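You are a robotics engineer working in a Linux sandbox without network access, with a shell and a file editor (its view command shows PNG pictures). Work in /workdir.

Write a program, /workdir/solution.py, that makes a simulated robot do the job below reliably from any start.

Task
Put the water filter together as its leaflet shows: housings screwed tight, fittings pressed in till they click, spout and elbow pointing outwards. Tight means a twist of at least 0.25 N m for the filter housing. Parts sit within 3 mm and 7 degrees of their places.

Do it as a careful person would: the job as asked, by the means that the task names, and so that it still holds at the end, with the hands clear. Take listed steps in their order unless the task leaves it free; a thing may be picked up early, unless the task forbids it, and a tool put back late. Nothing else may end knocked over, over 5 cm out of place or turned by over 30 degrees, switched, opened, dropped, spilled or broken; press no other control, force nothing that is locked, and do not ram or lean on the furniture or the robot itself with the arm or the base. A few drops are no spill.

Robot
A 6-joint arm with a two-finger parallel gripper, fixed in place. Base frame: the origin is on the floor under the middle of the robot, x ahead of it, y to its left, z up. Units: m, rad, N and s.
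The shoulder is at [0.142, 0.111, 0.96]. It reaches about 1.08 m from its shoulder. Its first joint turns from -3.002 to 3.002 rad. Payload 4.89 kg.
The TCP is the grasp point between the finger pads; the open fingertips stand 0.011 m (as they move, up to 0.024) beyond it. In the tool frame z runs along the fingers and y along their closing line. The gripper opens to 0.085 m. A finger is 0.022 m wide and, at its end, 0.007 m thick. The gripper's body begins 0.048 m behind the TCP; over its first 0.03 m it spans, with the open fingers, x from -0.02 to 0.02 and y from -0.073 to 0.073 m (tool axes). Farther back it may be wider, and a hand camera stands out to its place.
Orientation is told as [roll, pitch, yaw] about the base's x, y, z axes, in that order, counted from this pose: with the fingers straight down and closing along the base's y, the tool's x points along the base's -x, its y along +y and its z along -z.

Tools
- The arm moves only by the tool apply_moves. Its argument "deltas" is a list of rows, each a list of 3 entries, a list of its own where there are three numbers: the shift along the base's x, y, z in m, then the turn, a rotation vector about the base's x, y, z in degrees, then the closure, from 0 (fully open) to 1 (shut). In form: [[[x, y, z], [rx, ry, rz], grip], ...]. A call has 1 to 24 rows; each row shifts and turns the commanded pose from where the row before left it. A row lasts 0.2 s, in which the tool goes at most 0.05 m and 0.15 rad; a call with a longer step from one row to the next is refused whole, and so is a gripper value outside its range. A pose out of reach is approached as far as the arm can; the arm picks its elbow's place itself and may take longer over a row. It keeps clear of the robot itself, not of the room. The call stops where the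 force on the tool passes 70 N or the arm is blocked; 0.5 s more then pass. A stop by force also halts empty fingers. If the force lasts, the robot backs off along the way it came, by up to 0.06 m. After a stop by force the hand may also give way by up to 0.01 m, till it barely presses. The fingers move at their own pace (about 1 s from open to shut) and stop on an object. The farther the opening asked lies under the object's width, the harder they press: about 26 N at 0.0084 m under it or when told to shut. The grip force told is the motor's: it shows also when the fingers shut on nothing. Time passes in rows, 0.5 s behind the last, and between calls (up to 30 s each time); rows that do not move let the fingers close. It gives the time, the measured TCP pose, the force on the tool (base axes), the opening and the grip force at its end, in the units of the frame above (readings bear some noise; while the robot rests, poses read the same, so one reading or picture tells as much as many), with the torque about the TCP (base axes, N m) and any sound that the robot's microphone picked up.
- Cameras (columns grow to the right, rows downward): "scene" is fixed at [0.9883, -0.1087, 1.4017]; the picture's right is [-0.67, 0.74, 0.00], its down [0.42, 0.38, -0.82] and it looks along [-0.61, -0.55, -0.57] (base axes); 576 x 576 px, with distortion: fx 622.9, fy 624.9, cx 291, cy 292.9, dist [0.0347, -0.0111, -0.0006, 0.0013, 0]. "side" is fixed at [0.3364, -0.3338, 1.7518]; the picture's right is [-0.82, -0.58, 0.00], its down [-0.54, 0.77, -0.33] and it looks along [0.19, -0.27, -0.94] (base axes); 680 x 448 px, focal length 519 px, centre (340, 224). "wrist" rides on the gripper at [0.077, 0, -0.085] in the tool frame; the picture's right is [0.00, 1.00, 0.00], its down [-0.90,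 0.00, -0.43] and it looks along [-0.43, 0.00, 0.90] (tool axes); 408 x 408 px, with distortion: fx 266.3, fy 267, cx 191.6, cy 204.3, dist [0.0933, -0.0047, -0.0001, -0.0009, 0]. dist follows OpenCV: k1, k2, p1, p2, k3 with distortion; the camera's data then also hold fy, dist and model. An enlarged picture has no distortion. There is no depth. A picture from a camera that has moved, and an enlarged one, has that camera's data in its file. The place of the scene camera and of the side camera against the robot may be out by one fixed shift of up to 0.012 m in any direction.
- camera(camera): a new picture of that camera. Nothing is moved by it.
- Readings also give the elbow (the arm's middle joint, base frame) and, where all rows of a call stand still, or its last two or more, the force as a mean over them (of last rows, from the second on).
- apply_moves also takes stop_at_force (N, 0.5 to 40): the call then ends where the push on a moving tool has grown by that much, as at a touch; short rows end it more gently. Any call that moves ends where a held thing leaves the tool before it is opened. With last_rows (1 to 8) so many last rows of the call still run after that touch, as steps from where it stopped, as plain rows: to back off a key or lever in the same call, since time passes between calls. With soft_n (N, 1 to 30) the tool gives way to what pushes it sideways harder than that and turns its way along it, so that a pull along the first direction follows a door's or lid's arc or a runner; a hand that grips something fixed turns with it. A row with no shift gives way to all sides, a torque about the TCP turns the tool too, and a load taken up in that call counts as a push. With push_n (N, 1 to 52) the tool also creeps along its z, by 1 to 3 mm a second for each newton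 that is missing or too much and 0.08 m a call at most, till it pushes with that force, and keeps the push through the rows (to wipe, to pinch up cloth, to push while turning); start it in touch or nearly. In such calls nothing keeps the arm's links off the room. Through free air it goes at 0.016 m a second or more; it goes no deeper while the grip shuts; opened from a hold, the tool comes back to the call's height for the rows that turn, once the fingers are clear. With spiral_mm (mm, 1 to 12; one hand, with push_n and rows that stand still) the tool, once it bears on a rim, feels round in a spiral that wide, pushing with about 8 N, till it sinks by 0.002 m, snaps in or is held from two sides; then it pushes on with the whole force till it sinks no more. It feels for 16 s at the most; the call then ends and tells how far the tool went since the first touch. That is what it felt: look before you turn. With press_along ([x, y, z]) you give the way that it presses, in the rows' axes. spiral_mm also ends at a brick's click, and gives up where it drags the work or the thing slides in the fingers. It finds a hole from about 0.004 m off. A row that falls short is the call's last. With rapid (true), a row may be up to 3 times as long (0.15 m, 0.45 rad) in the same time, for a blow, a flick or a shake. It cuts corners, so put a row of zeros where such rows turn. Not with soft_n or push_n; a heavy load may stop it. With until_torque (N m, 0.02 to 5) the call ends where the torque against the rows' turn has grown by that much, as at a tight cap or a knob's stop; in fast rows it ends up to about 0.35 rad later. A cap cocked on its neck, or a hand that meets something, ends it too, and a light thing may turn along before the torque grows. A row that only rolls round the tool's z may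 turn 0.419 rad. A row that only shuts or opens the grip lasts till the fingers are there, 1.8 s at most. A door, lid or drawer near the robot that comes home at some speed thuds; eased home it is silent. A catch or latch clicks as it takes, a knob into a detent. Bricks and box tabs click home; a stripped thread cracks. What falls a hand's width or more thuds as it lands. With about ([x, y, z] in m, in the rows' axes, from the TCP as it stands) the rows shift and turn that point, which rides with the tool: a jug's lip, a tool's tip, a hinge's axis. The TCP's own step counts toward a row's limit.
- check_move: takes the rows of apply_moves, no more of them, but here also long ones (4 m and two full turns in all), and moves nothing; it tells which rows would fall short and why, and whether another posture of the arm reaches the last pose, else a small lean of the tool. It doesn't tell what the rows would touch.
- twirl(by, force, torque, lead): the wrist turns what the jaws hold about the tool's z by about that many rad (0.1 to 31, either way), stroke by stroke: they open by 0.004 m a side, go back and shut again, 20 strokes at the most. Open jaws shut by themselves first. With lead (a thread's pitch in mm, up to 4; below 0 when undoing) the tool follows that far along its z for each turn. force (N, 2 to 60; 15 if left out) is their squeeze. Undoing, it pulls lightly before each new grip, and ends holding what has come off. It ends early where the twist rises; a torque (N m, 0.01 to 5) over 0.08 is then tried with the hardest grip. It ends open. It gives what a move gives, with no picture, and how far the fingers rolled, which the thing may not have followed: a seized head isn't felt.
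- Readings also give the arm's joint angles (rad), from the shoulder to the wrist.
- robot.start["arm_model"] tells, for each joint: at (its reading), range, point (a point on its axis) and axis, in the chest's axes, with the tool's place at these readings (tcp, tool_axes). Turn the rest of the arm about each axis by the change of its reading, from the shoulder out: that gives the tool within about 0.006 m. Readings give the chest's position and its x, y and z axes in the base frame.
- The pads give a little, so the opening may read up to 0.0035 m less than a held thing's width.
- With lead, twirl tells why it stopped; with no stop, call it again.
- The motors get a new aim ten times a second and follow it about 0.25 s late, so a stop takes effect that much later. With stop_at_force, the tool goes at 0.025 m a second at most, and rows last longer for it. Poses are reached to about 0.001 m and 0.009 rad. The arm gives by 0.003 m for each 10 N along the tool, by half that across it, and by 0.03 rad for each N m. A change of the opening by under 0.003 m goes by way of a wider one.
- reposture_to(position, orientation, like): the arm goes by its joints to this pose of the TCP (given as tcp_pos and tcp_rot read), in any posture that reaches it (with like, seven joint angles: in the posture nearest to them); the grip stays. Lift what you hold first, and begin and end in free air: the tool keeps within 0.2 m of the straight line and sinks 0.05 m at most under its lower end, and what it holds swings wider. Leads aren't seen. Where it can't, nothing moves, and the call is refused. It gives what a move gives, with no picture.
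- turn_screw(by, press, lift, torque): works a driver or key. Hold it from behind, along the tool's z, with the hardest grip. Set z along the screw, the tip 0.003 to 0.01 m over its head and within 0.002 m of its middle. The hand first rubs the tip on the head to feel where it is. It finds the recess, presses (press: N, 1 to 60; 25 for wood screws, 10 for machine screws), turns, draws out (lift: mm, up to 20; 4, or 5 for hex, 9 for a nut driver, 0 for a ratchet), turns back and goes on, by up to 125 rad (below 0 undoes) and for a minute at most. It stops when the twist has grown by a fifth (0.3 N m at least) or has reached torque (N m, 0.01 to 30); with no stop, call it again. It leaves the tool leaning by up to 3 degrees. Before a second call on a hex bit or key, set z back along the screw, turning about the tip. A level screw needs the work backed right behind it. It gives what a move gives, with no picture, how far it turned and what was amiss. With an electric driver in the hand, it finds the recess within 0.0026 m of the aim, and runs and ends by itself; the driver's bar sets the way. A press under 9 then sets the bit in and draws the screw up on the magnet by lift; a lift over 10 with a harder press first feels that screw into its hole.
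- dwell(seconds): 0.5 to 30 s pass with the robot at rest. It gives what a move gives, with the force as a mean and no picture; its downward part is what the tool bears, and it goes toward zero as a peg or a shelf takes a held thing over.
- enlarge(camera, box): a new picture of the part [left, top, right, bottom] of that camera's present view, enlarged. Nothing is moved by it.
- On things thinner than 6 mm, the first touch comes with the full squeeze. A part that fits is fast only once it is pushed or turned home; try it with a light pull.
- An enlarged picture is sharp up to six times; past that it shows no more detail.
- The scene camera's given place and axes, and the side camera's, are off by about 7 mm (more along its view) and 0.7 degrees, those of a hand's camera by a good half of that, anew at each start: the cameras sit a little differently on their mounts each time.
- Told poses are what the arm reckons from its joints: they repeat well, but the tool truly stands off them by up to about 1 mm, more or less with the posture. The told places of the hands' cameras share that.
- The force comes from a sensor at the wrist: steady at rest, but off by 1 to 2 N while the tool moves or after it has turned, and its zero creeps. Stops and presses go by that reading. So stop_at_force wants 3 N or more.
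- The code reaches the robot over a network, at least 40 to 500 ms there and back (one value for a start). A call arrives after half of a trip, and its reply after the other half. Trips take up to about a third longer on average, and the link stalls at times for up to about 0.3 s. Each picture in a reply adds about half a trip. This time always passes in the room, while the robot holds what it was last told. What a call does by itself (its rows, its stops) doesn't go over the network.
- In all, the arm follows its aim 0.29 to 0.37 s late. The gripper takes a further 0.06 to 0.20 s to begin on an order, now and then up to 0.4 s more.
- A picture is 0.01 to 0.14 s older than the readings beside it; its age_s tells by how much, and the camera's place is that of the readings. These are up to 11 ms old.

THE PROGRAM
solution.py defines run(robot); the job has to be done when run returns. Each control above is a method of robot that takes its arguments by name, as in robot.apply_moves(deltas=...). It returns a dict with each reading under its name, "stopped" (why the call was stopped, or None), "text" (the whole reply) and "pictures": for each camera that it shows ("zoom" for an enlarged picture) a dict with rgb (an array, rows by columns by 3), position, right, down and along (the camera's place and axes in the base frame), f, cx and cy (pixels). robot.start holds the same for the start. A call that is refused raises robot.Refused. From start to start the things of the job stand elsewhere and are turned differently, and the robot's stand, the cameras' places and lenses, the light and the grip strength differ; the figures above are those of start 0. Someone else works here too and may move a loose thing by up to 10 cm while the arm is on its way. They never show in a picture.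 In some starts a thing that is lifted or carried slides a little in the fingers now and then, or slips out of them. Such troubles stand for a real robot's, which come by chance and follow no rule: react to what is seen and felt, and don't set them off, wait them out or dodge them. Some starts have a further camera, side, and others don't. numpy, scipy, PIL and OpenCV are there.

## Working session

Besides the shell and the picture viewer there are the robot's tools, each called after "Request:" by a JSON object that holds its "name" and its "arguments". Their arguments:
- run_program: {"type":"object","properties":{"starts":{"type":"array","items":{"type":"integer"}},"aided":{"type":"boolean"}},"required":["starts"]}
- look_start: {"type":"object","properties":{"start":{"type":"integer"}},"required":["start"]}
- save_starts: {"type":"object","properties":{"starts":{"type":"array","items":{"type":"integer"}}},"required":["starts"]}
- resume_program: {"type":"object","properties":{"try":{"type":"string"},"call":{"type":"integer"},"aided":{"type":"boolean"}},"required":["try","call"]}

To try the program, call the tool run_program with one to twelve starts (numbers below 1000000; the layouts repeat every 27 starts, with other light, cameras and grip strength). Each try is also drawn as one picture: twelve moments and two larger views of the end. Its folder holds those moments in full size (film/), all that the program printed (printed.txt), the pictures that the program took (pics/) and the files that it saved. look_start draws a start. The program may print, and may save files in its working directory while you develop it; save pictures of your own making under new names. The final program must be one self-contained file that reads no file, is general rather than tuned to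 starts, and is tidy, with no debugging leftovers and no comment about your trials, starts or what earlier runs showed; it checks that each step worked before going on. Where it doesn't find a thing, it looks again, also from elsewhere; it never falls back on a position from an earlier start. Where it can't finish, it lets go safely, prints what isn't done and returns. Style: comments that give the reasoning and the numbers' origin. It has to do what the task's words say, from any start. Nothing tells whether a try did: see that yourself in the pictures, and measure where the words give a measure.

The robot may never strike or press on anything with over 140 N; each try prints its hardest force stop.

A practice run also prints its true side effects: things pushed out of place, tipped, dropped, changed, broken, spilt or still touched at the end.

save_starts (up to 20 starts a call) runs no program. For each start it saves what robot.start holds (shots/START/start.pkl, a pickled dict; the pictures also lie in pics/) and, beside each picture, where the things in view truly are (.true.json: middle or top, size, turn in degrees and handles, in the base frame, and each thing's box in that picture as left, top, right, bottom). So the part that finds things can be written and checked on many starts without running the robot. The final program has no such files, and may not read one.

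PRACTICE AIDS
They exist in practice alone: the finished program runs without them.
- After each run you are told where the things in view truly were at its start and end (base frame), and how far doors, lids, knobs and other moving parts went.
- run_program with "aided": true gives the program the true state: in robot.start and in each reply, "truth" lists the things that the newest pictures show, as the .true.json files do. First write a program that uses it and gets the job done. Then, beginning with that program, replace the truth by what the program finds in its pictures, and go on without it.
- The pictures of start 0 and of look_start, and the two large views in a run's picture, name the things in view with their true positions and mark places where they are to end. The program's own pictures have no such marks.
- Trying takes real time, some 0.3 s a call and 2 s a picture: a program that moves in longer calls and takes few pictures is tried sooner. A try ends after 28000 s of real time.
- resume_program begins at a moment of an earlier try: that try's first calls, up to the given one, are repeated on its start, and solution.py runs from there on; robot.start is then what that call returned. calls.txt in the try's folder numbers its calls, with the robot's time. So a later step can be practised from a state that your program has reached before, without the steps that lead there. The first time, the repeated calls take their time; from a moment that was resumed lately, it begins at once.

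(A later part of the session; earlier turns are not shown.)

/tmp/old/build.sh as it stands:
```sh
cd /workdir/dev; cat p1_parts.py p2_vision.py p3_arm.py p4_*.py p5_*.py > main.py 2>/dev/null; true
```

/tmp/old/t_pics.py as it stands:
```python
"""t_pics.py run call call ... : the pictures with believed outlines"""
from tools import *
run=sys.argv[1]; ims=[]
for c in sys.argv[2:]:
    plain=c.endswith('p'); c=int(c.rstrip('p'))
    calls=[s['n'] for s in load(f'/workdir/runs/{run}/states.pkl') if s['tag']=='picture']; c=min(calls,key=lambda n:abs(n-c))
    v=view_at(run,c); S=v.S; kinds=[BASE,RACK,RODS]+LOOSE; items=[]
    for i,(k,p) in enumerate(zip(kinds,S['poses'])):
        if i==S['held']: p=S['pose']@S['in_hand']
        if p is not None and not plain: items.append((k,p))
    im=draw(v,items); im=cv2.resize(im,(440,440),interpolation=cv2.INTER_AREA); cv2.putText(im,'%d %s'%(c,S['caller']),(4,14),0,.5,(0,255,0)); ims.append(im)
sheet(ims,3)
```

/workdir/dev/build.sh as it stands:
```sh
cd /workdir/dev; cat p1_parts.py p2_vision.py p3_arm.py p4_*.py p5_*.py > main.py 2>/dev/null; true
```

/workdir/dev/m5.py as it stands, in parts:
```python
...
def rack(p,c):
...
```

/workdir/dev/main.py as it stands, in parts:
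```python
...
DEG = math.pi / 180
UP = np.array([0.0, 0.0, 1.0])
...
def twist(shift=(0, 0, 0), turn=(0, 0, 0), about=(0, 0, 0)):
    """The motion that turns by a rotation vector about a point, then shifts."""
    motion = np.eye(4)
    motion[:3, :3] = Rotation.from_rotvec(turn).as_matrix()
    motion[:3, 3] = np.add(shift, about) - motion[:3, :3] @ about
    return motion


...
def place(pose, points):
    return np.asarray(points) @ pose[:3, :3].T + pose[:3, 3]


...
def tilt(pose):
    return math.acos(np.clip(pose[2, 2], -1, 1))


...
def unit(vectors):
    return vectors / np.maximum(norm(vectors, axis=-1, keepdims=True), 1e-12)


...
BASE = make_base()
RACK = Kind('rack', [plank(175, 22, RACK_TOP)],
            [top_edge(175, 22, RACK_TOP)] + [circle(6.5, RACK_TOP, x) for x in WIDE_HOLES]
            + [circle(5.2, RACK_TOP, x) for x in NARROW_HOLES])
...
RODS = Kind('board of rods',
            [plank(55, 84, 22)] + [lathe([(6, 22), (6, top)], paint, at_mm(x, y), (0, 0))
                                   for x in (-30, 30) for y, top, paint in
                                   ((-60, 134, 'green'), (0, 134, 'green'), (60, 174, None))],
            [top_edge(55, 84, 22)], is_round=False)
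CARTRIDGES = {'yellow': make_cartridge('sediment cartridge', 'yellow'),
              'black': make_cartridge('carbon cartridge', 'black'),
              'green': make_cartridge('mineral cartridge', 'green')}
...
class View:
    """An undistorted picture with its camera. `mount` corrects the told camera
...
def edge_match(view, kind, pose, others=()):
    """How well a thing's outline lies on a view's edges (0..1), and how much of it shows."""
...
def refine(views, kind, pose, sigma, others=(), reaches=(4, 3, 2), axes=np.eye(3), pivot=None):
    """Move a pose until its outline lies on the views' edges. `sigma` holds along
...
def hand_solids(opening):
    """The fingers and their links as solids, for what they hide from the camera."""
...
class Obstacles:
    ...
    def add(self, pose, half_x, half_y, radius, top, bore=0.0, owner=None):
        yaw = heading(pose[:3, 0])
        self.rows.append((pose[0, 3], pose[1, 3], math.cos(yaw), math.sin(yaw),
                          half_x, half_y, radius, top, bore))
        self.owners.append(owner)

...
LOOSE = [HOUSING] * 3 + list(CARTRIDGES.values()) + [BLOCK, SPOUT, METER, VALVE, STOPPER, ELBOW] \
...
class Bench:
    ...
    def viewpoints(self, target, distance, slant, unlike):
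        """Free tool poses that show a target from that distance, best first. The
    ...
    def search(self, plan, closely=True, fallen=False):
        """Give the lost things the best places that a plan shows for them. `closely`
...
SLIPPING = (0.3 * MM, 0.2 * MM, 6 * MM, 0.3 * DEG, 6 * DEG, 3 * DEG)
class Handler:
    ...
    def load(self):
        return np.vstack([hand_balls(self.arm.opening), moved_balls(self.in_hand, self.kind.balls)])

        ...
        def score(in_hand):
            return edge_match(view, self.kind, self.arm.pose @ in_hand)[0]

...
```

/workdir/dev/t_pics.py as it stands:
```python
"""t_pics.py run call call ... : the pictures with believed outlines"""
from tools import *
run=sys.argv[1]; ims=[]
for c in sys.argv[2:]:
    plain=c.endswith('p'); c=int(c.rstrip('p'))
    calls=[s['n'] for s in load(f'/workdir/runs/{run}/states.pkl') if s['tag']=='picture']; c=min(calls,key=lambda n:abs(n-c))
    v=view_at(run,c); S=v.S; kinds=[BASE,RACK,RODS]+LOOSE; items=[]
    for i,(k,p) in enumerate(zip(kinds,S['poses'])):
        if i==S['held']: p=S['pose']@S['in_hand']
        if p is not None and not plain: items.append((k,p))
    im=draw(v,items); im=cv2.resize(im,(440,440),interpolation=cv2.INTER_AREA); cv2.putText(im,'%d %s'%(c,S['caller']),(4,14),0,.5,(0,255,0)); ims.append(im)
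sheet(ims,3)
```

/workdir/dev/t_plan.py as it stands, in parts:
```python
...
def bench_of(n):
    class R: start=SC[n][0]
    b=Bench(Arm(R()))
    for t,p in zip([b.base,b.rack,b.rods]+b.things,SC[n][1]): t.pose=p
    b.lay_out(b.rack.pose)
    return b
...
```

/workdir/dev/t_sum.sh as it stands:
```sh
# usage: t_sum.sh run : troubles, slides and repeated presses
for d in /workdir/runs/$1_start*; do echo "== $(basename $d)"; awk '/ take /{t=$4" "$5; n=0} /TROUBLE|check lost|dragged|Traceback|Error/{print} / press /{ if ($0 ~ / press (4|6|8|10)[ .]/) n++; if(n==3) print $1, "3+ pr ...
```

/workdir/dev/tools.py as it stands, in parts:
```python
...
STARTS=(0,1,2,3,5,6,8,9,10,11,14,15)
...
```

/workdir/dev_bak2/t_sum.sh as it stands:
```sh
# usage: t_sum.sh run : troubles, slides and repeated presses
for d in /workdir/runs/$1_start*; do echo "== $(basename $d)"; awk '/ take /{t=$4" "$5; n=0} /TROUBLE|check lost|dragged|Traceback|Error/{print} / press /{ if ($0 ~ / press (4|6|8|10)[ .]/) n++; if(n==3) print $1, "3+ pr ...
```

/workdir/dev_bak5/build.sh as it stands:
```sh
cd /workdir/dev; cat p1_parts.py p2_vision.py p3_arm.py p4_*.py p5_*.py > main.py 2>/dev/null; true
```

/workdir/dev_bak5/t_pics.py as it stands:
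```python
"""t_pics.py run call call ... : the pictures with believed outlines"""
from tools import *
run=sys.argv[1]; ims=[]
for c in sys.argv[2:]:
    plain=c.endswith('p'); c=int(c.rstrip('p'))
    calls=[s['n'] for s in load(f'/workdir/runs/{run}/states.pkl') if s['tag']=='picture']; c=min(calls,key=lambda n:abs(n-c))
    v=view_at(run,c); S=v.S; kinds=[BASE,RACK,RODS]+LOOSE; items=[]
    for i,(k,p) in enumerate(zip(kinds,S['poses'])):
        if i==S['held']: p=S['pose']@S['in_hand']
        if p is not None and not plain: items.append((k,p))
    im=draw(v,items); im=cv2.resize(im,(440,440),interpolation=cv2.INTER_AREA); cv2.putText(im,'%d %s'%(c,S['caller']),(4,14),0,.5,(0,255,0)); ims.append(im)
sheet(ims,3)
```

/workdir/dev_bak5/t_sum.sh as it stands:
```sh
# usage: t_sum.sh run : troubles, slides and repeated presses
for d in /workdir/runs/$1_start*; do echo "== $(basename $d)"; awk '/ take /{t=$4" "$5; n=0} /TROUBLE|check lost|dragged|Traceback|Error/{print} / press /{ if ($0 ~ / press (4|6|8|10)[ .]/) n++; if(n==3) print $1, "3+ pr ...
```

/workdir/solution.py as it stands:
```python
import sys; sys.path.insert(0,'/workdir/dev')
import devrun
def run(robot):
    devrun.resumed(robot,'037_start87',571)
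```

```bash
cd /workdir/runs; cat 039_start87/log.txt | sed 's/  */ /g' | cut -c1-150; cd ../dev; sh t_sum.sh 037 | awk '/start87|start94/{s=1;next} /==/{s=0} !s' ; grep -B3 -A14 "does not go" ../runs/037_start92/log.txt | sed 's/  */ /g' | cut -c1-130 | head -5;  grep -n "take bung" ../runs/037_start92/log.txt | sed 's/  */ /g' | cut -c1-130
```

```text
 575 1215 study spout True best 0.69 moved[0.6 -0.8 -0.8]
 575 1215 take spout cost 1.3 0,180,-38,0 lean 39,38 play 0.006 -> ('filter base', '[110.0 -40.0 29.0]')
 584 1233 hover [0.2 -0.6] open 12.1/12.0 settle [-0.4 0.2 0.0] [0.4 -0.0 -0.7] score 0.72 
 587 1240 watch best 0.78 slid [0.0 0.0 0.0] [-0.0 -0.0 -0.0] open 12.1 
 588 1240 sight [0.7 0.5]
 590 1246 press 10 left [0.6 -0.2 -1.6] F [1.5 0.4 1.0] ['snap']
 594 1252 sight [0.1 0.3]
 594 1252 inspect ok best 0.80 
 594 1252 MOUNT spout True real 40
 598 1262 study inlet elbow True best 0.73 moved[0.1 -0.5 0.0]err[-0.7 0.8 0.4] tilt 90/90
 602 1277 rack True best 0.71 [-0.5 -10.8] 0.6
 602 1277 TROUBLE in advance the rack has moved
 611 1288 base best 0.83 [0.0 0.0] 0.0 err[-0.6 0.4 0.0] tilt 0/0
 615 1295 rack False best 0.78 [0.0 0.0] 0.0
 619 1302 study inlet elbow True best 0.79 moved[0.2 0.0 -0.0]err[-0.5 0.8 0.4] tilt 90/90
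 623 1318 rack False best 0.78 [0.0 0.0] 0.0
 623 1318 take inlet elbow cost 2.6 1,270,60,0 lean 30,60 play 0.006 -> ('rack', '[156.0 0.0 6.8]')
 631 1331 hover [0.5 -0.3] open 35.5/35.5 settle [1.6 -0.1 0.1] [0.3 0.7 -0.0] score 0.67 err[1.5 0.7 0.5] tilt 90/90
 635 1340 watch best 0.80 slid [-1.6 -0.3 -4.9] [0.2 -0.1 0.3] open 35.5 err[-2.4 0.8 -2.0] tilt 1/1
 636 1340 sight [-0.5 0.9]
 638 1346 press 6 left [0.1 -0.4 -1.6] F [-0.1 -0.2 0.6] []
 645 1358 study inlet elbow True best 0.75 moved[0.8 0.4 -0.0]err[-0.6 0.7 0.1] tilt 0/0
 645 1358 take inlet elbow cost 1.4 1,270,-15,0 lean 15,15 play 0.006 -> ('filter base', '[-110.0 -40.0 29.0]')
 653 1378 hover [0.3 0.3] open 35.5/35.5 settle [-0.1 -0.0 -0.0] [-0.0 -0.0 -0.8] score 0.83 err[-0.3 1.0 -0.9] tilt 0/0
 657 1386 watch best 0.74 slid [0.0 0.0 0.0] [0.0 0.0 -0.0] open 35.5 err[-1.1 0.3 -0.1] tilt 0/0
 658 1386 sight [0.0 0.2]
 660 1393 press 10 left [1.1 -0.1 -0.1] F [-0.2 0.1 0.8] ['snap']
 664 1397 sight [0.0 0.7]
 664 1397 inspect ok best 0.67 err[-1.0 0.2 -0.7] tilt 0/0
 664 1397 MOUNT inlet elbow True real 159
== 037_start89
 114 210 check lost ['seal']
 114 210 TROUBLE in take a seal seems to have moved
300 3+ presses bung cost
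301 3+ presses bung cost
== 037_start90
 446 1170 dragged inlet elbow [27.6 27.5 -0.0] [27.6 27.5 0.0]
 457 1206 TROUBLE in take the hand met something on its way down
 504 1325 watch best 0.89 slid [0.6 1.5 -4.6] [-0.2 -0.2 0.4] open 35.9 err[0.6 0.9 -1.7] tilt 0/1
517 3+ presses inlet elbow
== 037_start91
143 3+ presses bung cost
 397 864 TROUBLE in bring stopped in row 8: the held thing left the tool; the commanded pose is now the measured one
653 3+ presses inlet elbow
== 037_start92
 126 236 watch best 0.63 slid [-3.4 1.5 -0.4] [1.1 2.2 -1.4] open 12.0 
298 3+ presses bung cost
 339 601 TROUBLE in set_in it does not go into its seat
 587 1283 watch best 0.81 slid [0.1 0.3 -2.7] [0.0 -0.1 -0.1] open 12.0 
== 037_start93
 466 1025 watch best 0.86 slid [-0.2 -1.2 -2.9] [0.1 0.1 0.3] open 35.5 err[0.2 -2.1 -2.0] tilt 0/0
503 3+ presses spout cost
== 037_start95
 198 386 TROUBLE in bring stopped in row 9: the held thing left the tool; the commanded pose is now the measured one
 773 1604 watch best 0.91 slid [0.2 1.2 -3.7] [-0.2 -0.0 0.4] open 35.5 err[-0.4 0.2 -2.3] tilt 1/1
 843 1759 watch best 0.69 slid [-0.2 -0.1 -3.6] [-0.0 0.1 -0.0] open 35.5 err[2.8 1.0 -2.8] tilt 0/1
857 3+ presses inlet elbow
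 335 595 watch best 0.81 slid [0.0 0.0 0.0] [-0.0 -0.0 0.0] open 21.6 err[-0.2 0.2 0.5] tilt 0/0
 336 595 sight [-0.6 0.1]
 338 600 press 8 left [-0.2 1.0 9.4] F [0.5 -0.4 0.1] []
 339 601 TROUBLE in set_in it does not go into its seat
 343 610 watch best 0.81 slid [0.0 0.0 0.0] [0.0 -0.0 0.0] open 21.6 err[-0.3 -1.2 0.0] tilt 0/0
86: 226 420 take bung cost 0.9 0,0,0,0 lean 0,0 play 0.006 -> ('sediment cartridge', '[0.0 0.0 89.0]')
95: 248 458 take bung cost 1.1 0,0,0,-4 lean 0,0 play 0.006 -> ('carbon cartridge', '[0.0 0.0 89.0]')
104: 271 499 take bung cost 1.0 0,0,0,0 lean 0,0 play 0.006 -> ('mineral cartridge', '[0.0 0.0 89.0]')
144: 356 638 take bung cost 1.0 0,0,0,0 lean 0,0 play 0.006 -> ('mineral cartridge', '[0.0 0.0 89.0]')
```

```bash
cd /workdir/dev; sed -n '104,122p;138,152p' ../runs/037_start92/log.txt | sed 's/  */ /g' | cut -c1-130; python3 - <<'E'
from tools import *
L=load('/workdir/runs/037_start92/replies.pkl'); SS=load('/workdir/runs/037_start92/states.pkl')
for n in (226,271,284,294,336,356,370,375):
    S=[s for s in SS if s['n']<=n and s['tag']=='picture'][-1]; p=S['poses'][3+5]
    print(S['n'],(place(p,CARTRIDGES['green'].centre)*1e3).round(1),round(tilt(p)/DEG,1),[(t['centre'],t['tilt']) for t in L[S['n']][2].get('truth') or [] if t['name']=='mineral cartridge'])
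E
python3 t_pics.py 037_start92 283 288 293 298 368 370
```

```text
 271 499 take bung cost 1.0 0,0,0,0 lean 0,0 play 0.006 -> ('mineral cartridge', '[0.0 0.0 89.0]')
 281 521 hover [0.4 -0.7] open 21.6/21.8 settle [-0.1 -0.4 -0.0] [-0.2 -0.1 -0.1] score 0.93 err[0.0 -1.7 0.5] tilt 0/0
 285 530 watch best 0.80 slid [0.0 0.0 0.0] [-0.0 0.0 0.0] open 21.6 err[-0.4 0.1 0.1] tilt 0/0
 286 530 sight [-0.5 -0.1]
 288 535 press 8 left [0.1 -0.1 6.8] F [0.3 0.3 0.5] []
 290 537 watch best 0.81 slid [0.0 0.0 0.0] [0.0 0.0 0.0] open 21.6 err[-0.1 0.1 0.4] tilt 0/0
 291 537 sight [-0.6 -0.1]
 293 542 press 8 left [0.6 0.5 7.2] F [0.6 -0.5 0.6] []
 295 543 watch best 0.81 slid [0.0 0.0 0.0] [0.0 0.0 -0.0] open 21.6 err[-0.3 0.7 0.0] tilt 0/0
 296 543 sight [-0.5 -0.1]
 298 548 press 8 left [0.6 0.7 6.7] F [0.2 -0.1 0.3] []
 300 550 watch best 0.80 slid [0.0 0.0 0.0] [0.0 0.0 -0.0] open 21.6 err[-0.6 0.1 0.3] tilt 0/0
 301 550 sight [-0.6 -0.2]
 303 555 press 8 left [0.6 1.1 8.5] F [-0.1 0.1 0.3] []
 305 556 watch best 0.82 slid [0.0 0.0 0.0] [-0.0 0.0 0.0] open 21.6 err[-0.1 0.2 0.1] tilt 0/1
 306 556 sight [-0.6 -0.0]
 308 561 press 8 left [0.5 -0.5 7.8] F [0.0 0.3 0.4] []
 310 563 watch best 0.81 slid [0.0 0.0 0.0] [-0.0 0.0 0.0] open 21.6 err[-0.7 0.5 0.2] tilt 0/0
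 311 563 sight [-0.4 -0.0]
 338 600 press 8 left [-0.2 1.0 9.4] F [0.5 -0.4 0.1] []
 339 601 TROUBLE in set_in it does not go into its seat
 343 610 watch best 0.81 slid [0.0 0.0 0.0] [0.0 -0.0 0.0] open 21.6 err[-0.3 -1.2 0.0] tilt 0/0
 345 614 press 4.0 left [0.5 -0.9 -0.2] F [0.0 -0.1 0.6] []
 351 626 base best 0.66 [0.6 -0.4] -0.0 err[0.5 -0.6 0.0] tilt 0/0
 356 638 study bung True best 0.97 moved[0.3 0.3 0.0]err[0.0 -0.3 0.5] tilt 0/0
 356 638 take bung cost 1.0 0,0,0,0 lean 0,0 play 0.006 -> ('mineral cartridge', '[0.0 0.0 89.0]')
 366 659 hover [0.4 -0.9] open 21.6/21.8 settle [-0.6 -0.9 -0.0] [-0.1 -0.1 0.0] score 0.91 err[-0.2 -2.1 -0.5] tilt 0/1
 370 667 watch best 0.77 slid [0.0 0.0 0.0] [-0.0 -0.0 0.0] open 21.6 err[-0.1 -0.1 -0.1] tilt 0/1
 371 667 sight [-0.5 0.3]
 373 673 press 8 left [0.6 0.3 -0.7] F [-0.5 -0.3 0.7] []
 377 679 sight [-0.4 -0.0]
 377 679 inspect ok best 0.95 err[0.8 -0.2 0.3] tilt 0/0
 377 679 MOUNT bung True real 650
 381 687 study housing True best 0.91 moved[0.3 0.2 0.0]err[0.1 -0.8 -0.5] tilt 0/0
226 [ 397.2 -653.7  836.8] 0.0 [([0.397, -0.654, 0.837], 0)]
271 [ 397.2 -653.7  836.8] 0.0 [([0.397, -0.654, 0.837], 0)]
281 [ 397.2 -653.7  836.8] 0.0 [([0.397, -0.654, 0.837], 0)]
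291 [ 397.2 -653.7  836.8] 0.0 [([0.397, -0.654, 0.837], 0)]
336 [ 397.2 -653.7  836.8] 0.0 [([0.397, -0.654, 0.837], 0)]
356 [ 397.8 -654.2  836.8] 0.0 [([0.397, -0.654, 0.837], 0)]
370 [ 397.8 -654.2  836.8] 0.0 [([0.397, -0.654, 0.837], 0)]
371 [ 397.8 -654.2  836.8] 0.0 [([0.397, -0.654, 0.837], 0)]
```

View /workdir/m.png

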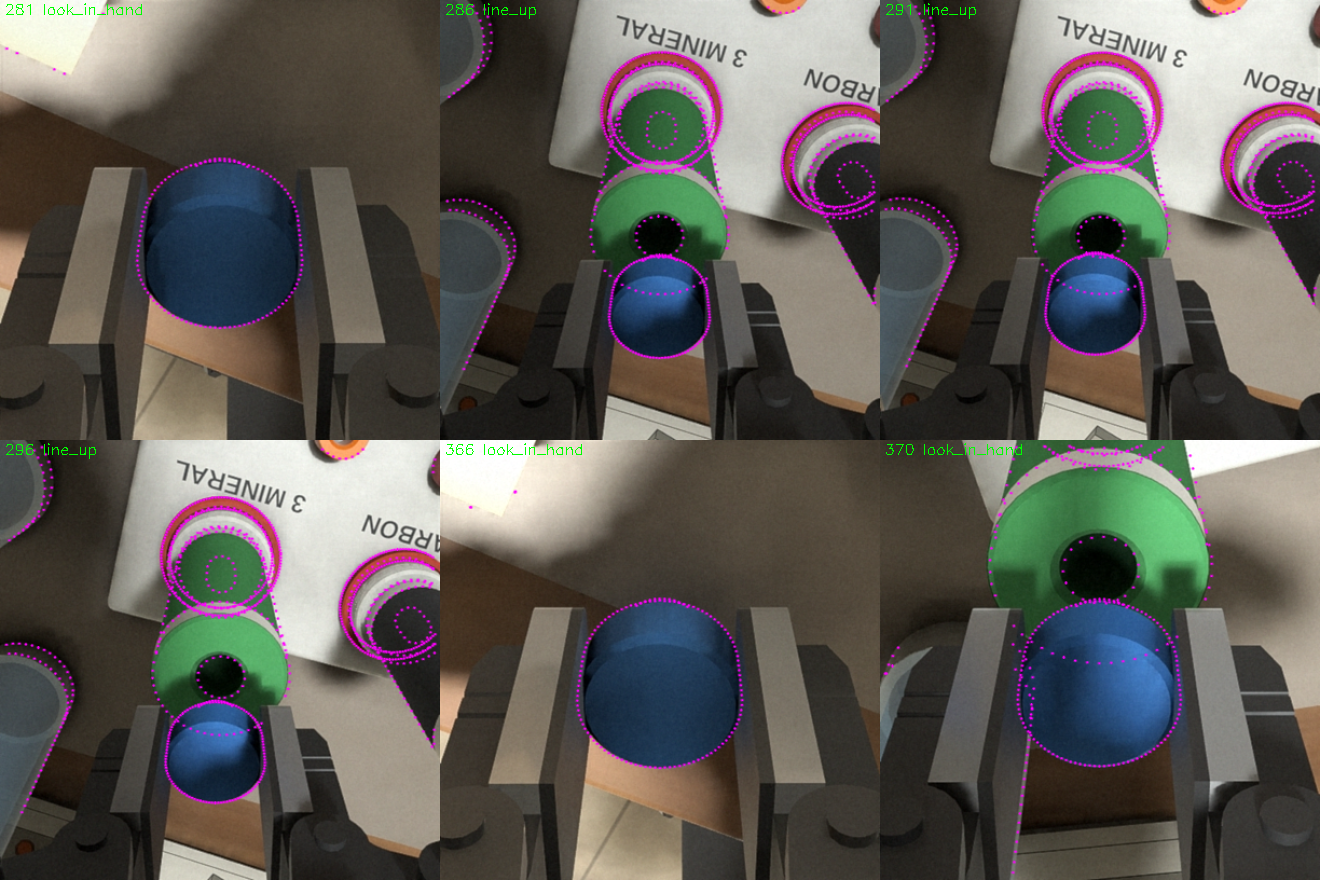

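```bash
cd /workdir/runs; python3 - <<'E'
import glob,re,collections
out=collections.defaultdict(list)
for d in sorted(glob.glob('03[3-7]_start*')):
    cur=None
    for l in open(d+'/log.txt'):
        m=re.search(r" take (.*) cost .*-> \('(.*)', '\[(.*)\]'",l)
        if m: cur=[]; out[(m[1].split()[-1],m[2].split()[-1])].append((d,cur))
        m=re.search(r'press ([\d.]+) left \[(.*?)\](.*)',l)
        if m and cur is not None: cur.append('%s:%s%s'%(m[1],m[2].split()[2],'!' if 'snap' in m[3] else ''))
for k,v in out.items():
    multi=[(d,c) for d,c in v if len(c)>1 and float(c[0].split(':')[1].rstrip('!'))>3 and not(d in('037_start87','037_start94'))]
    print(k,len(v),'multi',len(multi))
    for d,c in multi: print('   ',d[:3],d[9:],' '.join(c[:13]))
E
```

```text
('seal', 'base') 130 multi 1
    036 87 4:17.2 8:-0.0
('seal', 'rack') 3 multi 0
('cartridge', 'base') 117 multi 1
    033 49 6:10.1 10:10.1 6:0.9
('bung', 'cartridge') 118 multi 7
    033 47 8:7.1 8:8.1 8:-0.3
    034 47 8:6.2 12:-0.6
    035 74 8:5.3 12:-1.4
    036 81 8:7.0 8:8.5 8:-1.4
    036 86 8:7.0 8:-0.0
    037 89 8:8.3 8:9.0 8:1.5 18:0.3
    037 92 8:6.8 8:7.2 8:6.7 8:8.5 8:7.8 8:7.4 8:7.3 8:6.8 8:7.5 8:9.6 8:9.4 4.0:-0.2
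('housing', 'base') 124 multi 6
    033 49 4:5.8 4:2.0
    034 88 4:5.0 4:4.8 4:0.2
    035 72 4:5.2 4:0.9
    035 74 4:7.9 4:6.8 4:9.0 4:6.5 4.0:0.8
    035 74 4:7.6 4:5.3 4:8.4 4:1.5
    036 81 4:4.7 4:4.7 4:0.3
('meter', 'base') 37 multi 0
('stopper', 'base') 37 multi 0
('valve', 'base') 38 multi 0
('spout', 'base') 36 multi 0
('elbow', 'rack') 68 multi 3
    033 44 6:15.1 6:15.0 6:15.3 6:15.3 6:0.6
    035 73 6:15.2 6:15.6 6:15.3 6:15.4 6:0.7
    037 90 6:12.4 6:13.3 6:-1.4
('elbow', 'base') 33 multi 6
    034 48 10:8.8 14:-2.4 18:-2.5 10:-2.1 18:-2.3 10:11.9 10:-2.2 18:-3.0!
    036 83 10:13.2 10:1.3!
    036 86 10:11.7 14:-0.3!
    037 89 10:11.9 10:-0.7!
    037 91 10:15.3 10:15.3 10:15.0 10:15.3 10:0.1!
    037 95 10:12.0 10:10.0 14:9.4 10:12.3 10:-2.4!
('valve', 'rack') 8 multi 0
('spout', 'rack') 11 multi 1
    033 49 6:12.8 6:12.8 6:12.7 6:12.9 6:12.6 6:12.6 4.0:-0.6
('spout', 'block') 16 multi 4
    034 48 6:12.2 6:10.8 10:-2.5
    035 75 6:13.3 6:-2.0
    036 85 6:13.0 6:12.1 6:13.6 6:13.8 6:14.3 6:14.5 6:-0.8
    037 93 6:13.9 6:14.2 6:-1.1
('bung', 'rack') 9 multi 2
    036 84 6:7.7 6:9.7 6:-0.1
    037 91 6:8.3 6:9.8 6:9.3 6:9.9 6:10.0 6:10.0 6:1.1
('stopper', 'rack') 4 multi 0
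('meter', 'rack') 1 multi 1
    034 51 6:14.9 6:14.8 6:-0.1
('housing', 'rack') 2 multi 0
('cartridge', 'rack') 1 multi 0
```

```bash
cd /workdir/dev; sh build.sh; awk 'length>120{print FILENAME": "FNR": "length}' main.py; python3 - <<'E'
import ast,re
src=open('main.py').read(); t=ast.parse(src)
names=set()
for n in ast.walk(t):
    if isinstance(n,(ast.FunctionDef,ast.ClassDef)): names.add(n.name)
for n in t.body:
    if isinstance(n,ast.Assign):
        for x in n.targets:
            for y in ast.walk(x):
                if isinstance(y,ast.Name): names.add(y.id)
    if isinstance(n,(ast.Import,ast.ImportFrom)):
        for a in n.names: names.add((a.asname or a.name).split('.')[0])
print([n for n in names if len(re.findall(r'\b'+n+r'\b',src))<2])
print(re.findall(r'open\(|pickle|truth|TODO|debug',src))
E
python3 -m pyflakes main.py 2>&1 | head; sed -n 1,32p main.py; sed -n '/def inspect/,/def advance/p' main.py; sed -n '/def watch(self)/,/def watch_foot/p' main.py
```

```text
['run']
[]
python3.13: No module named pyflakes
"""Assemble the water filter in the order of its leaflet.

The hand camera finds every part by fitting the part's outline to edges in the
pictures, after calibrating itself on the filter base. Each part is then taken
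with a grasp that is checked for reach and clearance, looked at in the fingers,
and set into its seat by feel. Parts that lie on their side or are in the way
are first stood up somewhere else; a part that gets lost is searched for again.

Poses are 4 x 4 matrices in metres. The parts' shapes are given in millimetres,
as measured from calibrated close-ups; a part's origin is the middle of its foot
and its z axis points up when it is mounted.
"""
import itertools
import math
from collections import Counter, namedtuple
from functools import cached_property, lru_cache

import cv2
import numpy as np
from numpy.linalg import inv, norm
from scipy.optimize import linprog
from scipy.spatial import ConvexHull
from scipy.spatial.transform import Rotation

MM = 1e-3
DEG = math.pi / 180
UP = np.array([0.0, 0.0, 1.0])
TABLE = 0.74  # height of the bench top


class Trouble(Exception):
    """A step did not go as planned; the message says what was seen or felt."""
    def inspect(self, thing, seat):
        """Look from aslant whether a part sits in its seat as it should. The task allows
        3 mm and 7 degrees; a part of that is left for the error of the look."""
        bench, kind, views = self.bench, thing.kind, []
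        for _ in range(3):
            view = bench.look(thing.centre, 0.19 + kind.radius, 2.4 * kind.radius + 70 * MM, 40 * DEG, views, thing)
            views.append(view)
            home, others = shifted(thing.pose, self.handler.sight(view, seat)), bench.cover(thing.centre, [thing])
            fits = [refine([view], kind, shifted(home, rise * MM * UP), SEATED, others, pivot=(0, 0, 0))
                    for rise in range(0, 21, 2)]
            score, fit = max(((match(view, kind, fit, others)[0], fit) for fit in fits), key=lambda entry: entry[0])
            turn = tilt(fit) if kind.is_round else norm(turn_between(home, fit))
            if score > FOUND and abs(fit[2, 3] - home[2, 3]) < 2.2 * MM and turn < 5 * DEG:
                return
        if not thing.mounted:  # it may hang aslant over its seat, and has to be taken as it is
            seeds = [shifted(home, rise * MM * UP) @ frame(yaw=yaw * DEG, pitch=15 * DEG)
                     for rise in (3, 9, 15) for yaw in range(0, 360, 45)]
            seeds = [bench.weigh(views, kind, seed, [thing], FREE)[1] for seed in [home, *seeds]]
            fits = [bench.weigh(views, kind, seed, [thing], FREE, 0) for seed in seeds]
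            thing.pose = max(fits, key=lambda entry: entry[0])[1]
        raise Trouble('it does not seem to sit right')

    def advance(self, kind, seat, hold_back):
    def watch(self):
        """Note how the part has slid: down as the hand is turned now, or as it was when
        it took the part. Only the change since the first fit counts, so that errors of
        the part's model cancel. A slide has to better the match by 0.06, which is more than
        a change of light does, and a swing by 0.15 more, since a small outline fits shadows
        when it is free to turn. Paint is left out, since it fails in the hand's shadow."""
        def score(in_hand):
            return edge_match(view, self.kind, self.arm.pose @ in_hand)[0]

        self.check_grip()
        view, now, then = self.look_in_hand(), -self.arm.pose[2, :3], -self.taken_at[2, :3]
        sight = unit(place(self.in_hand, self.kind.centre) - CAMERA[:3, 3])
        # A slide along the line of sight does not show, so it is left to the DIPS.
        downs = [now] + [down for down in (unit(now + then), then) if down @ now < 0.97 and down @ sight < 0.9]
        slides = [shifted(self.first_fit, drop * MM * down) for down in downs for drop in (0, 1.5, 3, 5, 7, 10, 14)]
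        pivot = place(self.first_fit, self.move.hold.middle)
        swings = [twist(turn=(0, turn * DEG, 0), about=pivot) @ self.first_fit for turn in range(-28, 29, 8)]
        unmoved = max(score(self.first_fit), score(self.in_hand))
        best, fit = unmoved, self.first_fit
        for seeds, freedom, margin in ((slides, SLIDING, 0.06), (slides + swings, SLIPPING, 0.15)):
            trial = max((self.fit_in_hand(view, seed, freedom) for seed in seeds), key=score)
            if score(trial) > best + margin:
                fit = trial
            best = max(best, score(trial))
        if max(best, unmoved + 0.06) < GONE:
            raise Trouble('it does not show in the fingers')
        self.in_hand, self.first_fit = fit @ inv(self.first_fit) @ self.in_hand, fit

    def watch_foot(self, view):
```

```bash
cd /workdir/dev; cat > y.py <<'E'
from t_plan import *
for n in STARTS:
    b=bench_of(n); res=[]
    for far in 0.33*np.array([1,1.2,1.45]):
        tools=list(itertools.islice(b.viewpoints(b.rack.centre,far,12*DEG,()),40)); res.append(len(tools))
    print(n,res,end='; ')
E
cat > x.py <<'E'
from tools import *
kinds=[BASE,RACK,RODS]+LOOSE
W=sum((pickle.load(open(f'/tmp/cases{x}.pkl','rb'))[0] for x in 'ab'),[]); R=sum((pickle.load(open(f'/tmp/res{x}.pkl','rb')) for x in 'ab'),[]); cnt=0
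for w,r in list(zip(W,R))[int(sys.argv[1])::2]:
    S=w['S']; k=kinds[S['held']]; v=View(w['pic'],S['mount'],S['gains']); v.hand=[(s,S['pose']) for s in hand_solids(S['opening'])]
    best=max(r['un'],r['sc'][1])
    if best>0.8: continue
    cnt+=1
    tool=S['pose']; closing=tool[:3,1]; level=unit(np.cross(closing,UP)); axes=np.column_stack([level,closing,np.cross(level,closing)])
    fit=lambda ih,sg:inv(tool)@refine([v],k,tool@ih,sg,(),(8,5,3,2),axes,S['middle']); score=lambda ih:edge_match(v,k,tool@ih)[0]
    ff=S['first_fit']; f=max((fit(twist(turn=(0,t*DEG,0),about=place(ff,S['middle']))@ff,SLIPPING) for t in range(-28,29,8)),key=score)
    if score(f)>best+.15 and score(f)>r['sc'][0]: print(r['run'],r['n'],k.name,'un/slide %.2f slip %.2f swing %.2f'%(best,r['sc'][0],score(f)),'tilt %.0f (before %.0f) true %.0f'%(tilt(tool@f@inv(ff)@S['in_hand'])/DEG,r['poses'][1][1],r['truth']['tilt']))
print(cnt,'tested')
E
export OMP_NUM_THREADS=1; (python3 x.py 0 & python3 x.py 1; wait); python3 y.py
```

```text
030_start66 492 inlet elbow un/slide 0.63 slip 0.84 swing 0.84 tilt 90 (before 90) true 89
034_start51 156 seal un/slide 0.51 slip 0.70 swing 0.70 tilt 5 (before 5) true 1
138 tested
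160 tested
0 [40, 40, 40]; 1 [40, 40, 40]; 2 [40, 40, 40]; 3 [40, 40, 40]; 4 [40, 40, 40]; 6 [40, 40, 40]; 7 [40, 40, 40]; 8 [40, 40, 40]; 10 [40, 40, 40]; 11 [40, 40, 40]; 12 [40, 40, 40]; 13 [40, 40, 40]; 14 [40, 40, 40]; 15 [40, 40, 40]; 16 [40, 40, 40]; 27 [40, 40, 40]; 28 [40, 40, 40]; 29 [40, 40, 40]; 30 [40, 40, 40]; 31 [40, 40, 40]; 32 [40, 40, 40]; 33 [40, 40, 40]; 34 [40, 40, 40]; 35 [40, 40, 40]; 36 [40, 40, 40]; 37 [40, 40, 40]; 38 [40, 40, 40]; 39 [40, 40, 40]; 40 [40, 40, 40]; 41 [40, 40, 40]; 42 [40, 40, 40]; 
```

```bash
cd /workdir; cp dev/main.py solution.py; rm -rf dev_bak5; mkdir dev_bak5; cp dev/p*.py dev/main.py dev_bak5/; md5sum solution.py
```

```text
2e867bd90323ebc5a068dd7f09a1671e  solution.py
```

Request:
{"name": "run_program", "arguments": {"starts": [25,26,100,101,102,103]}}

```text
start 25: the program ran to its end; ended at 1491 s after 605 calls; force stops 0; side effects: none; picture: runs/040_start25/film.png
truly, at the start (base frame, m): filter base middle [0.543, 0.543, 0.771], turned -88.0 degrees; housing seal middle [0.677, 0.659, 0.743], turned 164.0 degrees; sediment cartridge middle [0.573, 0.827, 0.789], turned 169.0 degrees; cartridge bung middle [0.327, 0.739, 0.749], turned 34.0 degrees; housing seal middle [0.668, 0.571, 0.743], turned -69.0 degrees; carbon cartridge middle [0.558, 0.735, 0.789], turned 143.0 degrees; cartridge bung middle [0.328, 0.555, 0.749], turned 164.0 degrees; housing seal middle [0.73, 0.401, 0.743], turned -69.0 degrees; mineral cartridge middle [0.441, 0.849, 0.789], turned -2.0 degrees; cartridge bung middle [0.453, 0.727, 0.749], turned -54.0 degrees; filter housing middle [0.484, 0.341, 0.809], turned 134.0 degrees; filter housing middle [0.384, 0.307, 0.809], turned 145.0 degrees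; filter housing middle [0.649, 0.319, 0.809], turned 3.0 degrees; inlet elbow middle [0.644, 0.545, 0.749], turned -85.0 degrees; pressure meter middle [0.567, 0.299, 0.76], turned 80.0 degrees; flush stopper middle [0.334, 0.498, 0.756], turned -136.0 degrees
truly, at the end (base frame, m): filter base middle [0.541, 0.543, 0.771], turned -90.0 degrees; housing seal middle [0.568, 0.543, 0.771], turned 117.0 degrees; sediment cartridge middle [0.568, 0.631, 0.837], turned 158.0 degrees; cartridge bung middle [0.569, 0.544, 0.886], turned 7.0 degrees; housing seal middle [0.569, 0.455, 0.771], turned -73.0 degrees; carbon cartridge middle [0.569, 0.543, 0.837], turned 133.0 degrees; cartridge bung middle [0.569, 0.455, 0.886], turned -167.0 degrees; housing seal middle [0.568, 0.63, 0.771], turned -39.0 degrees; mineral cartridge middle [0.569, 0.455, 0.837], turned -35.0 degrees; cartridge bung middle [0.568, 0.631, 0.886], turned -57.0 degrees; filter housing middle [0.569, 0.455, 0.844], turned 126.0 degrees; filter housing middle [0.568, 0.631, 0.844], turned 148.0 degrees; filter housing middle [0.568, 0.543, 0.844], turned 1.0 degrees; inlet elbow middle [0.501, 0.661, 0.79], turned -89.0 degrees; pressure meter middle [0.501, 0.598, 0.789], turned 35.0 degrees; flush stopper middle [0.501, 0.543, 0.785], turned -162.0 degrees
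valve: it met something over its seat
The filter is assembled.

start 26: the program ran to its end; ended at 1225 s after 513 calls; force stops 0; side effects: none; picture: runs/040_start26/film.png
truly, at the start (base frame, m): filter base middle [0.55, 0.545, 0.771], turned -90.0 degrees; housing seal middle [0.705, 0.647, 0.743], turned -96.0 degrees; sediment cartridge middle [0.52, 0.775, 0.789], turned -150.0 degrees; cartridge bung middle [0.504, 0.719, 0.749], turned -71.0 degrees; housing seal middle [0.705, 0.561, 0.743], turned -31.0 degrees; carbon cartridge middle [0.584, 0.768, 0.789], turned -89.0 degrees; cartridge bung middle [0.557, 0.711, 0.749], turned -110.0 degrees; housing seal middle [0.698, 0.316, 0.743], turned 178.0 degrees; mineral cartridge middle [0.452, 0.78, 0.789], turned -3.0 degrees; cartridge bung middle [0.371, 0.786, 0.749], turned -108.0 degrees; filter housing middle [0.474, 0.352, 0.809], turned -83.0 degrees; filter housing middle [0.601, 0.319, 0.809], turned -106.0 degrees; filter housing middle [0.694, 0.454, 0.809], turned -57.0 degrees; inlet elbow middle [0.436, 0.716, 0.749], turned -90.0 degrees; pressure meter middle [0.443, 0.525, 0.76], turned -104.0 degrees; flush stopper middle [0.392, 0.299, 0.756], turned -112.0 degrees
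truly, at the end (base frame, m): filter base middle [0.547, 0.545, 0.771], turned -91.0 degrees; housing seal middle [0.573, 0.457, 0.771], turned -114.0 degrees; sediment cartridge middle [0.575, 0.633, 0.837], turned -142.0 degrees; cartridge bung middle [0.575, 0.544, 0.886], turned -117.0 degrees; housing seal middle [0.576, 0.632, 0.771], turned -16.0 degrees; carbon cartridge middle [0.575, 0.544, 0.837], turned -118.0 degrees; cartridge bung middle [0.574, 0.456, 0.886], turned -138.0 degrees; housing seal middle [0.575, 0.544, 0.771], turned 161.0 degrees; mineral cartridge middle [0.574, 0.457, 0.837], turned -26.0 degrees; cartridge bung middle [0.576, 0.632, 0.886], turned -132.0 degrees; filter housing middle [0.575, 0.632, 0.844], turned -74.0 degrees; filter housing middle [0.573, 0.456, 0.844], turned -118.0 degrees; filter housing middle [0.574, 0.544, 0.844], turned -73.0 degrees; inlet elbow middle [0.509, 0.663, 0.79], turned -90.0 degrees; pressure meter middle [0.508, 0.6, 0.789], turned -163.0 degrees; flush stopper middle [0.507, 0.545, 0.785], turned 121.0 degrees
The filter is assembled.

start 100: the program ran to its end; ended at 1538 s after 727 calls; force stops 0; side effects: none; picture: runs/040_start100/film.png
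truly, at the start (base frame, m): filter base middle [0.55, 0.445, 0.771], turned -90.0 degrees; housing seal middle [0.561, 0.639, 0.743], turned -26.0 degrees; sediment cartridge middle [0.748, 0.737, 0.789], turned -175.0 degrees; cartridge bung middle [0.398, 0.66, 0.749], turned -60.0 degrees; housing seal middle [0.67, 0.447, 0.743], turned -53.0 degrees; carbon cartridge middle [0.752, 0.426, 0.789], turned -61.0 degrees; cartridge bung middle [0.644, 0.676, 0.749], turned 169.0 degrees; housing seal middle [0.714, 0.548, 0.743], turned 111.0 degrees; mineral cartridge middle [0.453, 0.727, 0.789], turned -18.0 degrees; cartridge bung middle [0.448, 0.636, 0.749], turned -116.0 degrees; filter housing middle [0.37, 0.198, 0.809], turned -18.0 degrees; filter housing middle [0.588, 0.227, 0.809], turned -162.0 degrees; filter housing middle [0.779, 0.204, 0.809], turned 39.0 degrees; inlet elbow middle [0.547, 0.685, 0.749], turned -40.0 degrees; pressure meter middle [0.447, 0.34, 0.76], turned -175.0 degrees; flush stopper middle [0.473, 0.231, 0.756], turned 68.0 degrees
truly, at the end (base frame, m): filter base middle [0.549, 0.444, 0.771], turned -91.0 degrees; housing seal middle [0.576, 0.444, 0.771], turned -42.0 degrees; sediment cartridge middle [0.578, 0.532, 0.837], turned 171.0 degrees; cartridge bung middle [0.578, 0.532, 0.886], turned -95.0 degrees; housing seal middle [0.577, 0.532, 0.771], turned -53.0 degrees; carbon cartridge middle [0.577, 0.444, 0.837], turned 144.0 degrees; cartridge bung middle [0.574, 0.356, 0.886], turned -176.0 degrees; housing seal middle [0.575, 0.357, 0.771], turned 139.0 degrees; mineral cartridge middle [0.575, 0.356, 0.837], turned -16.0 degrees; cartridge bung middle [0.577, 0.443, 0.886], turned -149.0 degrees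; filter housing middle [0.576, 0.444, 0.844], turned -1.0 degrees; filter housing middle [0.577, 0.532, 0.844], turned -154.0 degrees; filter housing middle [0.575, 0.356, 0.844], turned 43.0 degrees; inlet elbow middle [0.511, 0.563, 0.79], turned -90.0 degrees; pressure meter middle [0.51, 0.5, 0.789], turned 152.0 degrees; flush stopper middle [0.509, 0.445, 0.785], turned 59.0 degrees
carbon cartridge: stopped in row 9: the held thing left the tool; the commanded pose is now the measured one
mineral cartridge: a bung seems to have moved
mineral cartridge: stopped in row 16: the held thing left the tool; the commanded pose is now the measured one
The filter is assembled.

start 101: the program ran to its end; ended at 1407 s after 589 calls; force stops 0; side effects: none; picture: runs/040_start101/film.png
truly, at the start (base frame, m): filter base middle [0.396, -0.664, 0.771], turned -180.0 degrees; housing seal middle [0.655, -0.687, 0.743], turned -167.0 degrees; sediment cartridge middle [0.573, -0.684, 0.789], turned 174.0 degrees; cartridge bung middle [0.561, -0.519, 0.761], turned -70.0 degrees; housing seal middle [0.39, -0.803, 0.743], turned 173.0 degrees; carbon cartridge middle [0.576, -0.75, 0.789], turned -75.0 degrees; cartridge bung middle [0.429, -0.428, 0.749], turned 165.0 degrees; housing seal middle [0.306, -0.865, 0.743], turned 10.0 degrees; mineral cartridge middle [0.633, -0.556, 0.789], turned 85.0 degrees; cartridge bung middle [0.407, -0.526, 0.749], turned -91.0 degrees; filter housing middle [0.127, -0.631, 0.809], turned 28.0 degrees; filter housing middle [0.191, -0.728, 0.809], turned 163.0 degrees; filter housing middle [0.198, -0.813, 0.809], turned 88.0 degrees; inlet elbow middle [0.455, -0.773, 0.749], turned -89.0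 degrees; pressure meter middle [0.627, -0.467, 0.76], turned 125.0 degrees; flush stopper middle [0.186, -0.534, 0.756], turned 45.0 degrees
truly, at the end (base frame, m): filter base middle [0.396, -0.663, 0.771], turned 179.0 degrees; housing seal middle [0.308, -0.688, 0.771], turned -109.0 degrees; sediment cartridge middle [0.484, -0.693, 0.837], turned 158.0 degrees; cartridge bung middle [0.396, -0.69, 0.886], turned -87.0 degrees; housing seal middle [0.483, -0.692, 0.771], turned -113.0 degrees; carbon cartridge middle [0.396, -0.69, 0.837], turned -90.0 degrees; cartridge bung middle [0.308, -0.689, 0.886], turned 24.0 degrees; housing seal middle [0.395, -0.69, 0.771], turned 23.0 degrees; mineral cartridge middle [0.308, -0.689, 0.837], turned 67.0 degrees; cartridge bung middle [0.484, -0.693, 0.886], turned -77.0 degrees; filter housing middle [0.396, -0.69, 0.844], turned 47.0 degrees; filter housing middle [0.308, -0.689, 0.844], turned 147.0 degrees; filter housing middle [0.484, -0.692, 0.844], turned 95.0 degrees; inlet elbow middle [0.515, -0.626, 0.79], turned 180.0 degrees; pressure meter middle [0.452, -0.625, 0.789], turned 46.0 degrees; flush stopper middle [0.397, -0.623, 0.785], turned 59.0 degrees
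The filter is assembled.

start 102: the program ran to its end; ended at 1423 s after 606 calls; force stops 0; side effects: none; picture: runs/040_start102/film.png
truly, at the start (base frame, m): filter base middle [0.445, -0.6, 0.771], turned 180.0 degrees; housing seal middle [0.57, -0.737, 0.743], turned -54.0 degrees; sediment cartridge middle [0.623, -0.64, 0.789], turned 77.0 degrees; cartridge bung middle [0.498, -0.76, 0.749], turned 21.0 degrees; housing seal middle [0.436, -0.759, 0.743], turned -165.0 degrees; carbon cartridge middle [0.713, -0.669, 0.789], turned -82.0 degrees; cartridge bung middle [0.724, -0.602, 0.749], turned -140.0 degrees; housing seal middle [0.346, -0.74, 0.743], turned -166.0 degrees; mineral cartridge middle [0.659, -0.532, 0.789], turned -146.0 degrees; cartridge bung middle [0.328, -0.395, 0.749], turned 152.0 degrees; filter housing middle [0.158, -0.609, 0.809], turned 102.0 degrees; filter housing middle [0.262, -0.593, 0.809], turned -178.0 degrees; filter housing middle [0.243, -0.779, 0.809], turned 91.0 degrees; inlet elbow middle [0.273, -0.52, 0.749], turned 126.0 degrees; pressure meter middle [0.266, -0.705, 0.76], turned 26.0 degrees; flush stopper middle [0.433, -0.76, 0.749], turned -36.0 degrees
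truly, at the end (base frame, m): filter base middle [0.445, -0.599, 0.771], turned 179.0 degrees; housing seal middle [0.445, -0.626, 0.771], turned -101.0 degrees; sediment cartridge middle [0.533, -0.627, 0.837], turned 70.0 degrees; cartridge bung middle [0.533, -0.627, 0.886], turned 28.0 degrees; housing seal middle [0.533, -0.628, 0.771], turned -94.0 degrees; carbon cartridge middle [0.445, -0.626, 0.837], turned -112.0 degrees; cartridge bung middle [0.357, -0.624, 0.886], turned -163.0 degrees; housing seal middle [0.357, -0.623, 0.771], turned -153.0 degrees; mineral cartridge middle [0.357, -0.624, 0.837], turned -172.0 degrees; cartridge bung middle [0.445, -0.626, 0.886], turned 159.0 degrees; filter housing middle [0.533, -0.628, 0.844], turned 114.0 degrees; filter housing middle [0.445, -0.626, 0.844], turned -165.0 degrees; filter housing middle [0.357, -0.624, 0.844], turned 93.0 degrees; inlet elbow middle [0.564, -0.561, 0.79], turned 180.0 degrees; pressure meter middle [0.501, -0.56, 0.789], turned -4.0 degrees; flush stopper middle [0.446, -0.559, 0.785], turned -111.0 degrees
The filter is assembled.

start 103: the program ran to its end; ended at 1275 s after 518 calls; force stops 0; side effects: none; picture: runs/040_start103/film.png
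truly, at the start (base frame, m): filter base middle [0.557, 0.487, 0.771], turned -91.0 degrees; housing seal middle [0.603, 0.775, 0.743], turned -176.0 degrees; sediment cartridge middle [0.627, 0.702, 0.789], turned 23.0 degrees; cartridge bung middle [0.343, 0.516, 0.749], turned 75.0 degrees; housing seal middle [0.69, 0.512, 0.743], turned 46.0 degrees; carbon cartridge middle [0.481, 0.71, 0.789], turned -168.0 degrees; cartridge bung middle [0.33, 0.335, 0.749], turned -71.0 degrees; housing seal middle [0.697, 0.362, 0.743], turned -84.0 degrees; mineral cartridge middle [0.418, 0.739, 0.789], turned 137.0 degrees; cartridge bung middle [0.449, 0.472, 0.749], turned 150.0 degrees; filter housing middle [0.384, 0.258, 0.809], turned -108.0 degrees; filter housing middle [0.566, 0.253, 0.809], turned -161.0 degrees; filter housing middle [0.659, 0.272, 0.809], turned 147.0 degrees; inlet elbow middle [0.666, 0.38, 0.751], turned 75.0 degrees; pressure meter middle [0.488, 0.291, 0.76], turned -52.0 degrees; flush stopper middle [0.444, 0.355, 0.756], turned -114.0 degrees
truly, at the end (base frame, m): filter base middle [0.557, 0.487, 0.771], turned -92.0 degrees; housing seal middle [0.585, 0.486, 0.771], turned 153.0 degrees; sediment cartridge middle [0.588, 0.575, 0.837], turned 28.0 degrees; cartridge bung middle [0.582, 0.399, 0.886], turned 95.0 degrees; housing seal middle [0.587, 0.574, 0.771], turned 59.0 degrees; carbon cartridge middle [0.585, 0.486, 0.837], turned -163.0 degrees; housing seal middle [0.582, 0.398, 0.771], turned -68.0 degrees; mineral cartridge middle [0.582, 0.399, 0.837], turned 117.0 degrees; cartridge bung middle [0.587, 0.575, 0.886], turned -169.0 degrees; filter housing middle [0.584, 0.486, 0.844], turned -114.0 degrees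; filter housing middle [0.581, 0.398, 0.844], turned -164.0 degrees; filter housing middle [0.587, 0.574, 0.844], turned 164.0 degrees; inlet elbow middle [0.522, 0.607, 0.79], turned -92.0 degrees; pressure meter middle [0.519, 0.544, 0.789], turned -98.0 degrees; flush stopper middle [0.517, 0.489, 0.785], turned -125.0 degrees; valve spindle middle [0.516, 0.434, 0.787], turned 179.0 degrees
The filter is assembled.
```

```bash
cd /workdir/runs; ls 040_start103 040_start103/film; ls 040_start103/pics | tail -6; python3 -c "
from PIL import Image; print(Image.open('040_start103/film.png').size)"; grep -c twirl 040_start*/calls.txt
```

```text
040_start103:
calls.txt
film
film.png
pics
printed.txt
solution.py

040_start103/film:
00_0s.png
01_30s.png
02_110s.png
03_147s.png
04_210s.png
05_271s.png
06_376s.png
07_468s.png
08_645s.png
09_897s.png
10_1204s.png
11_1275s.png
565_zoom.json
565_zoom.png
566_zoom.json
566_zoom.png
567_zoom.json
567_zoom.png
(1280, 1000)
040_start100/calls.txt:3
040_start101/calls.txt:3
040_start102/calls.txt:3
040_start103/calls.txt:3
040_start25/calls.txt:3
040_start26/calls.txt:3
```

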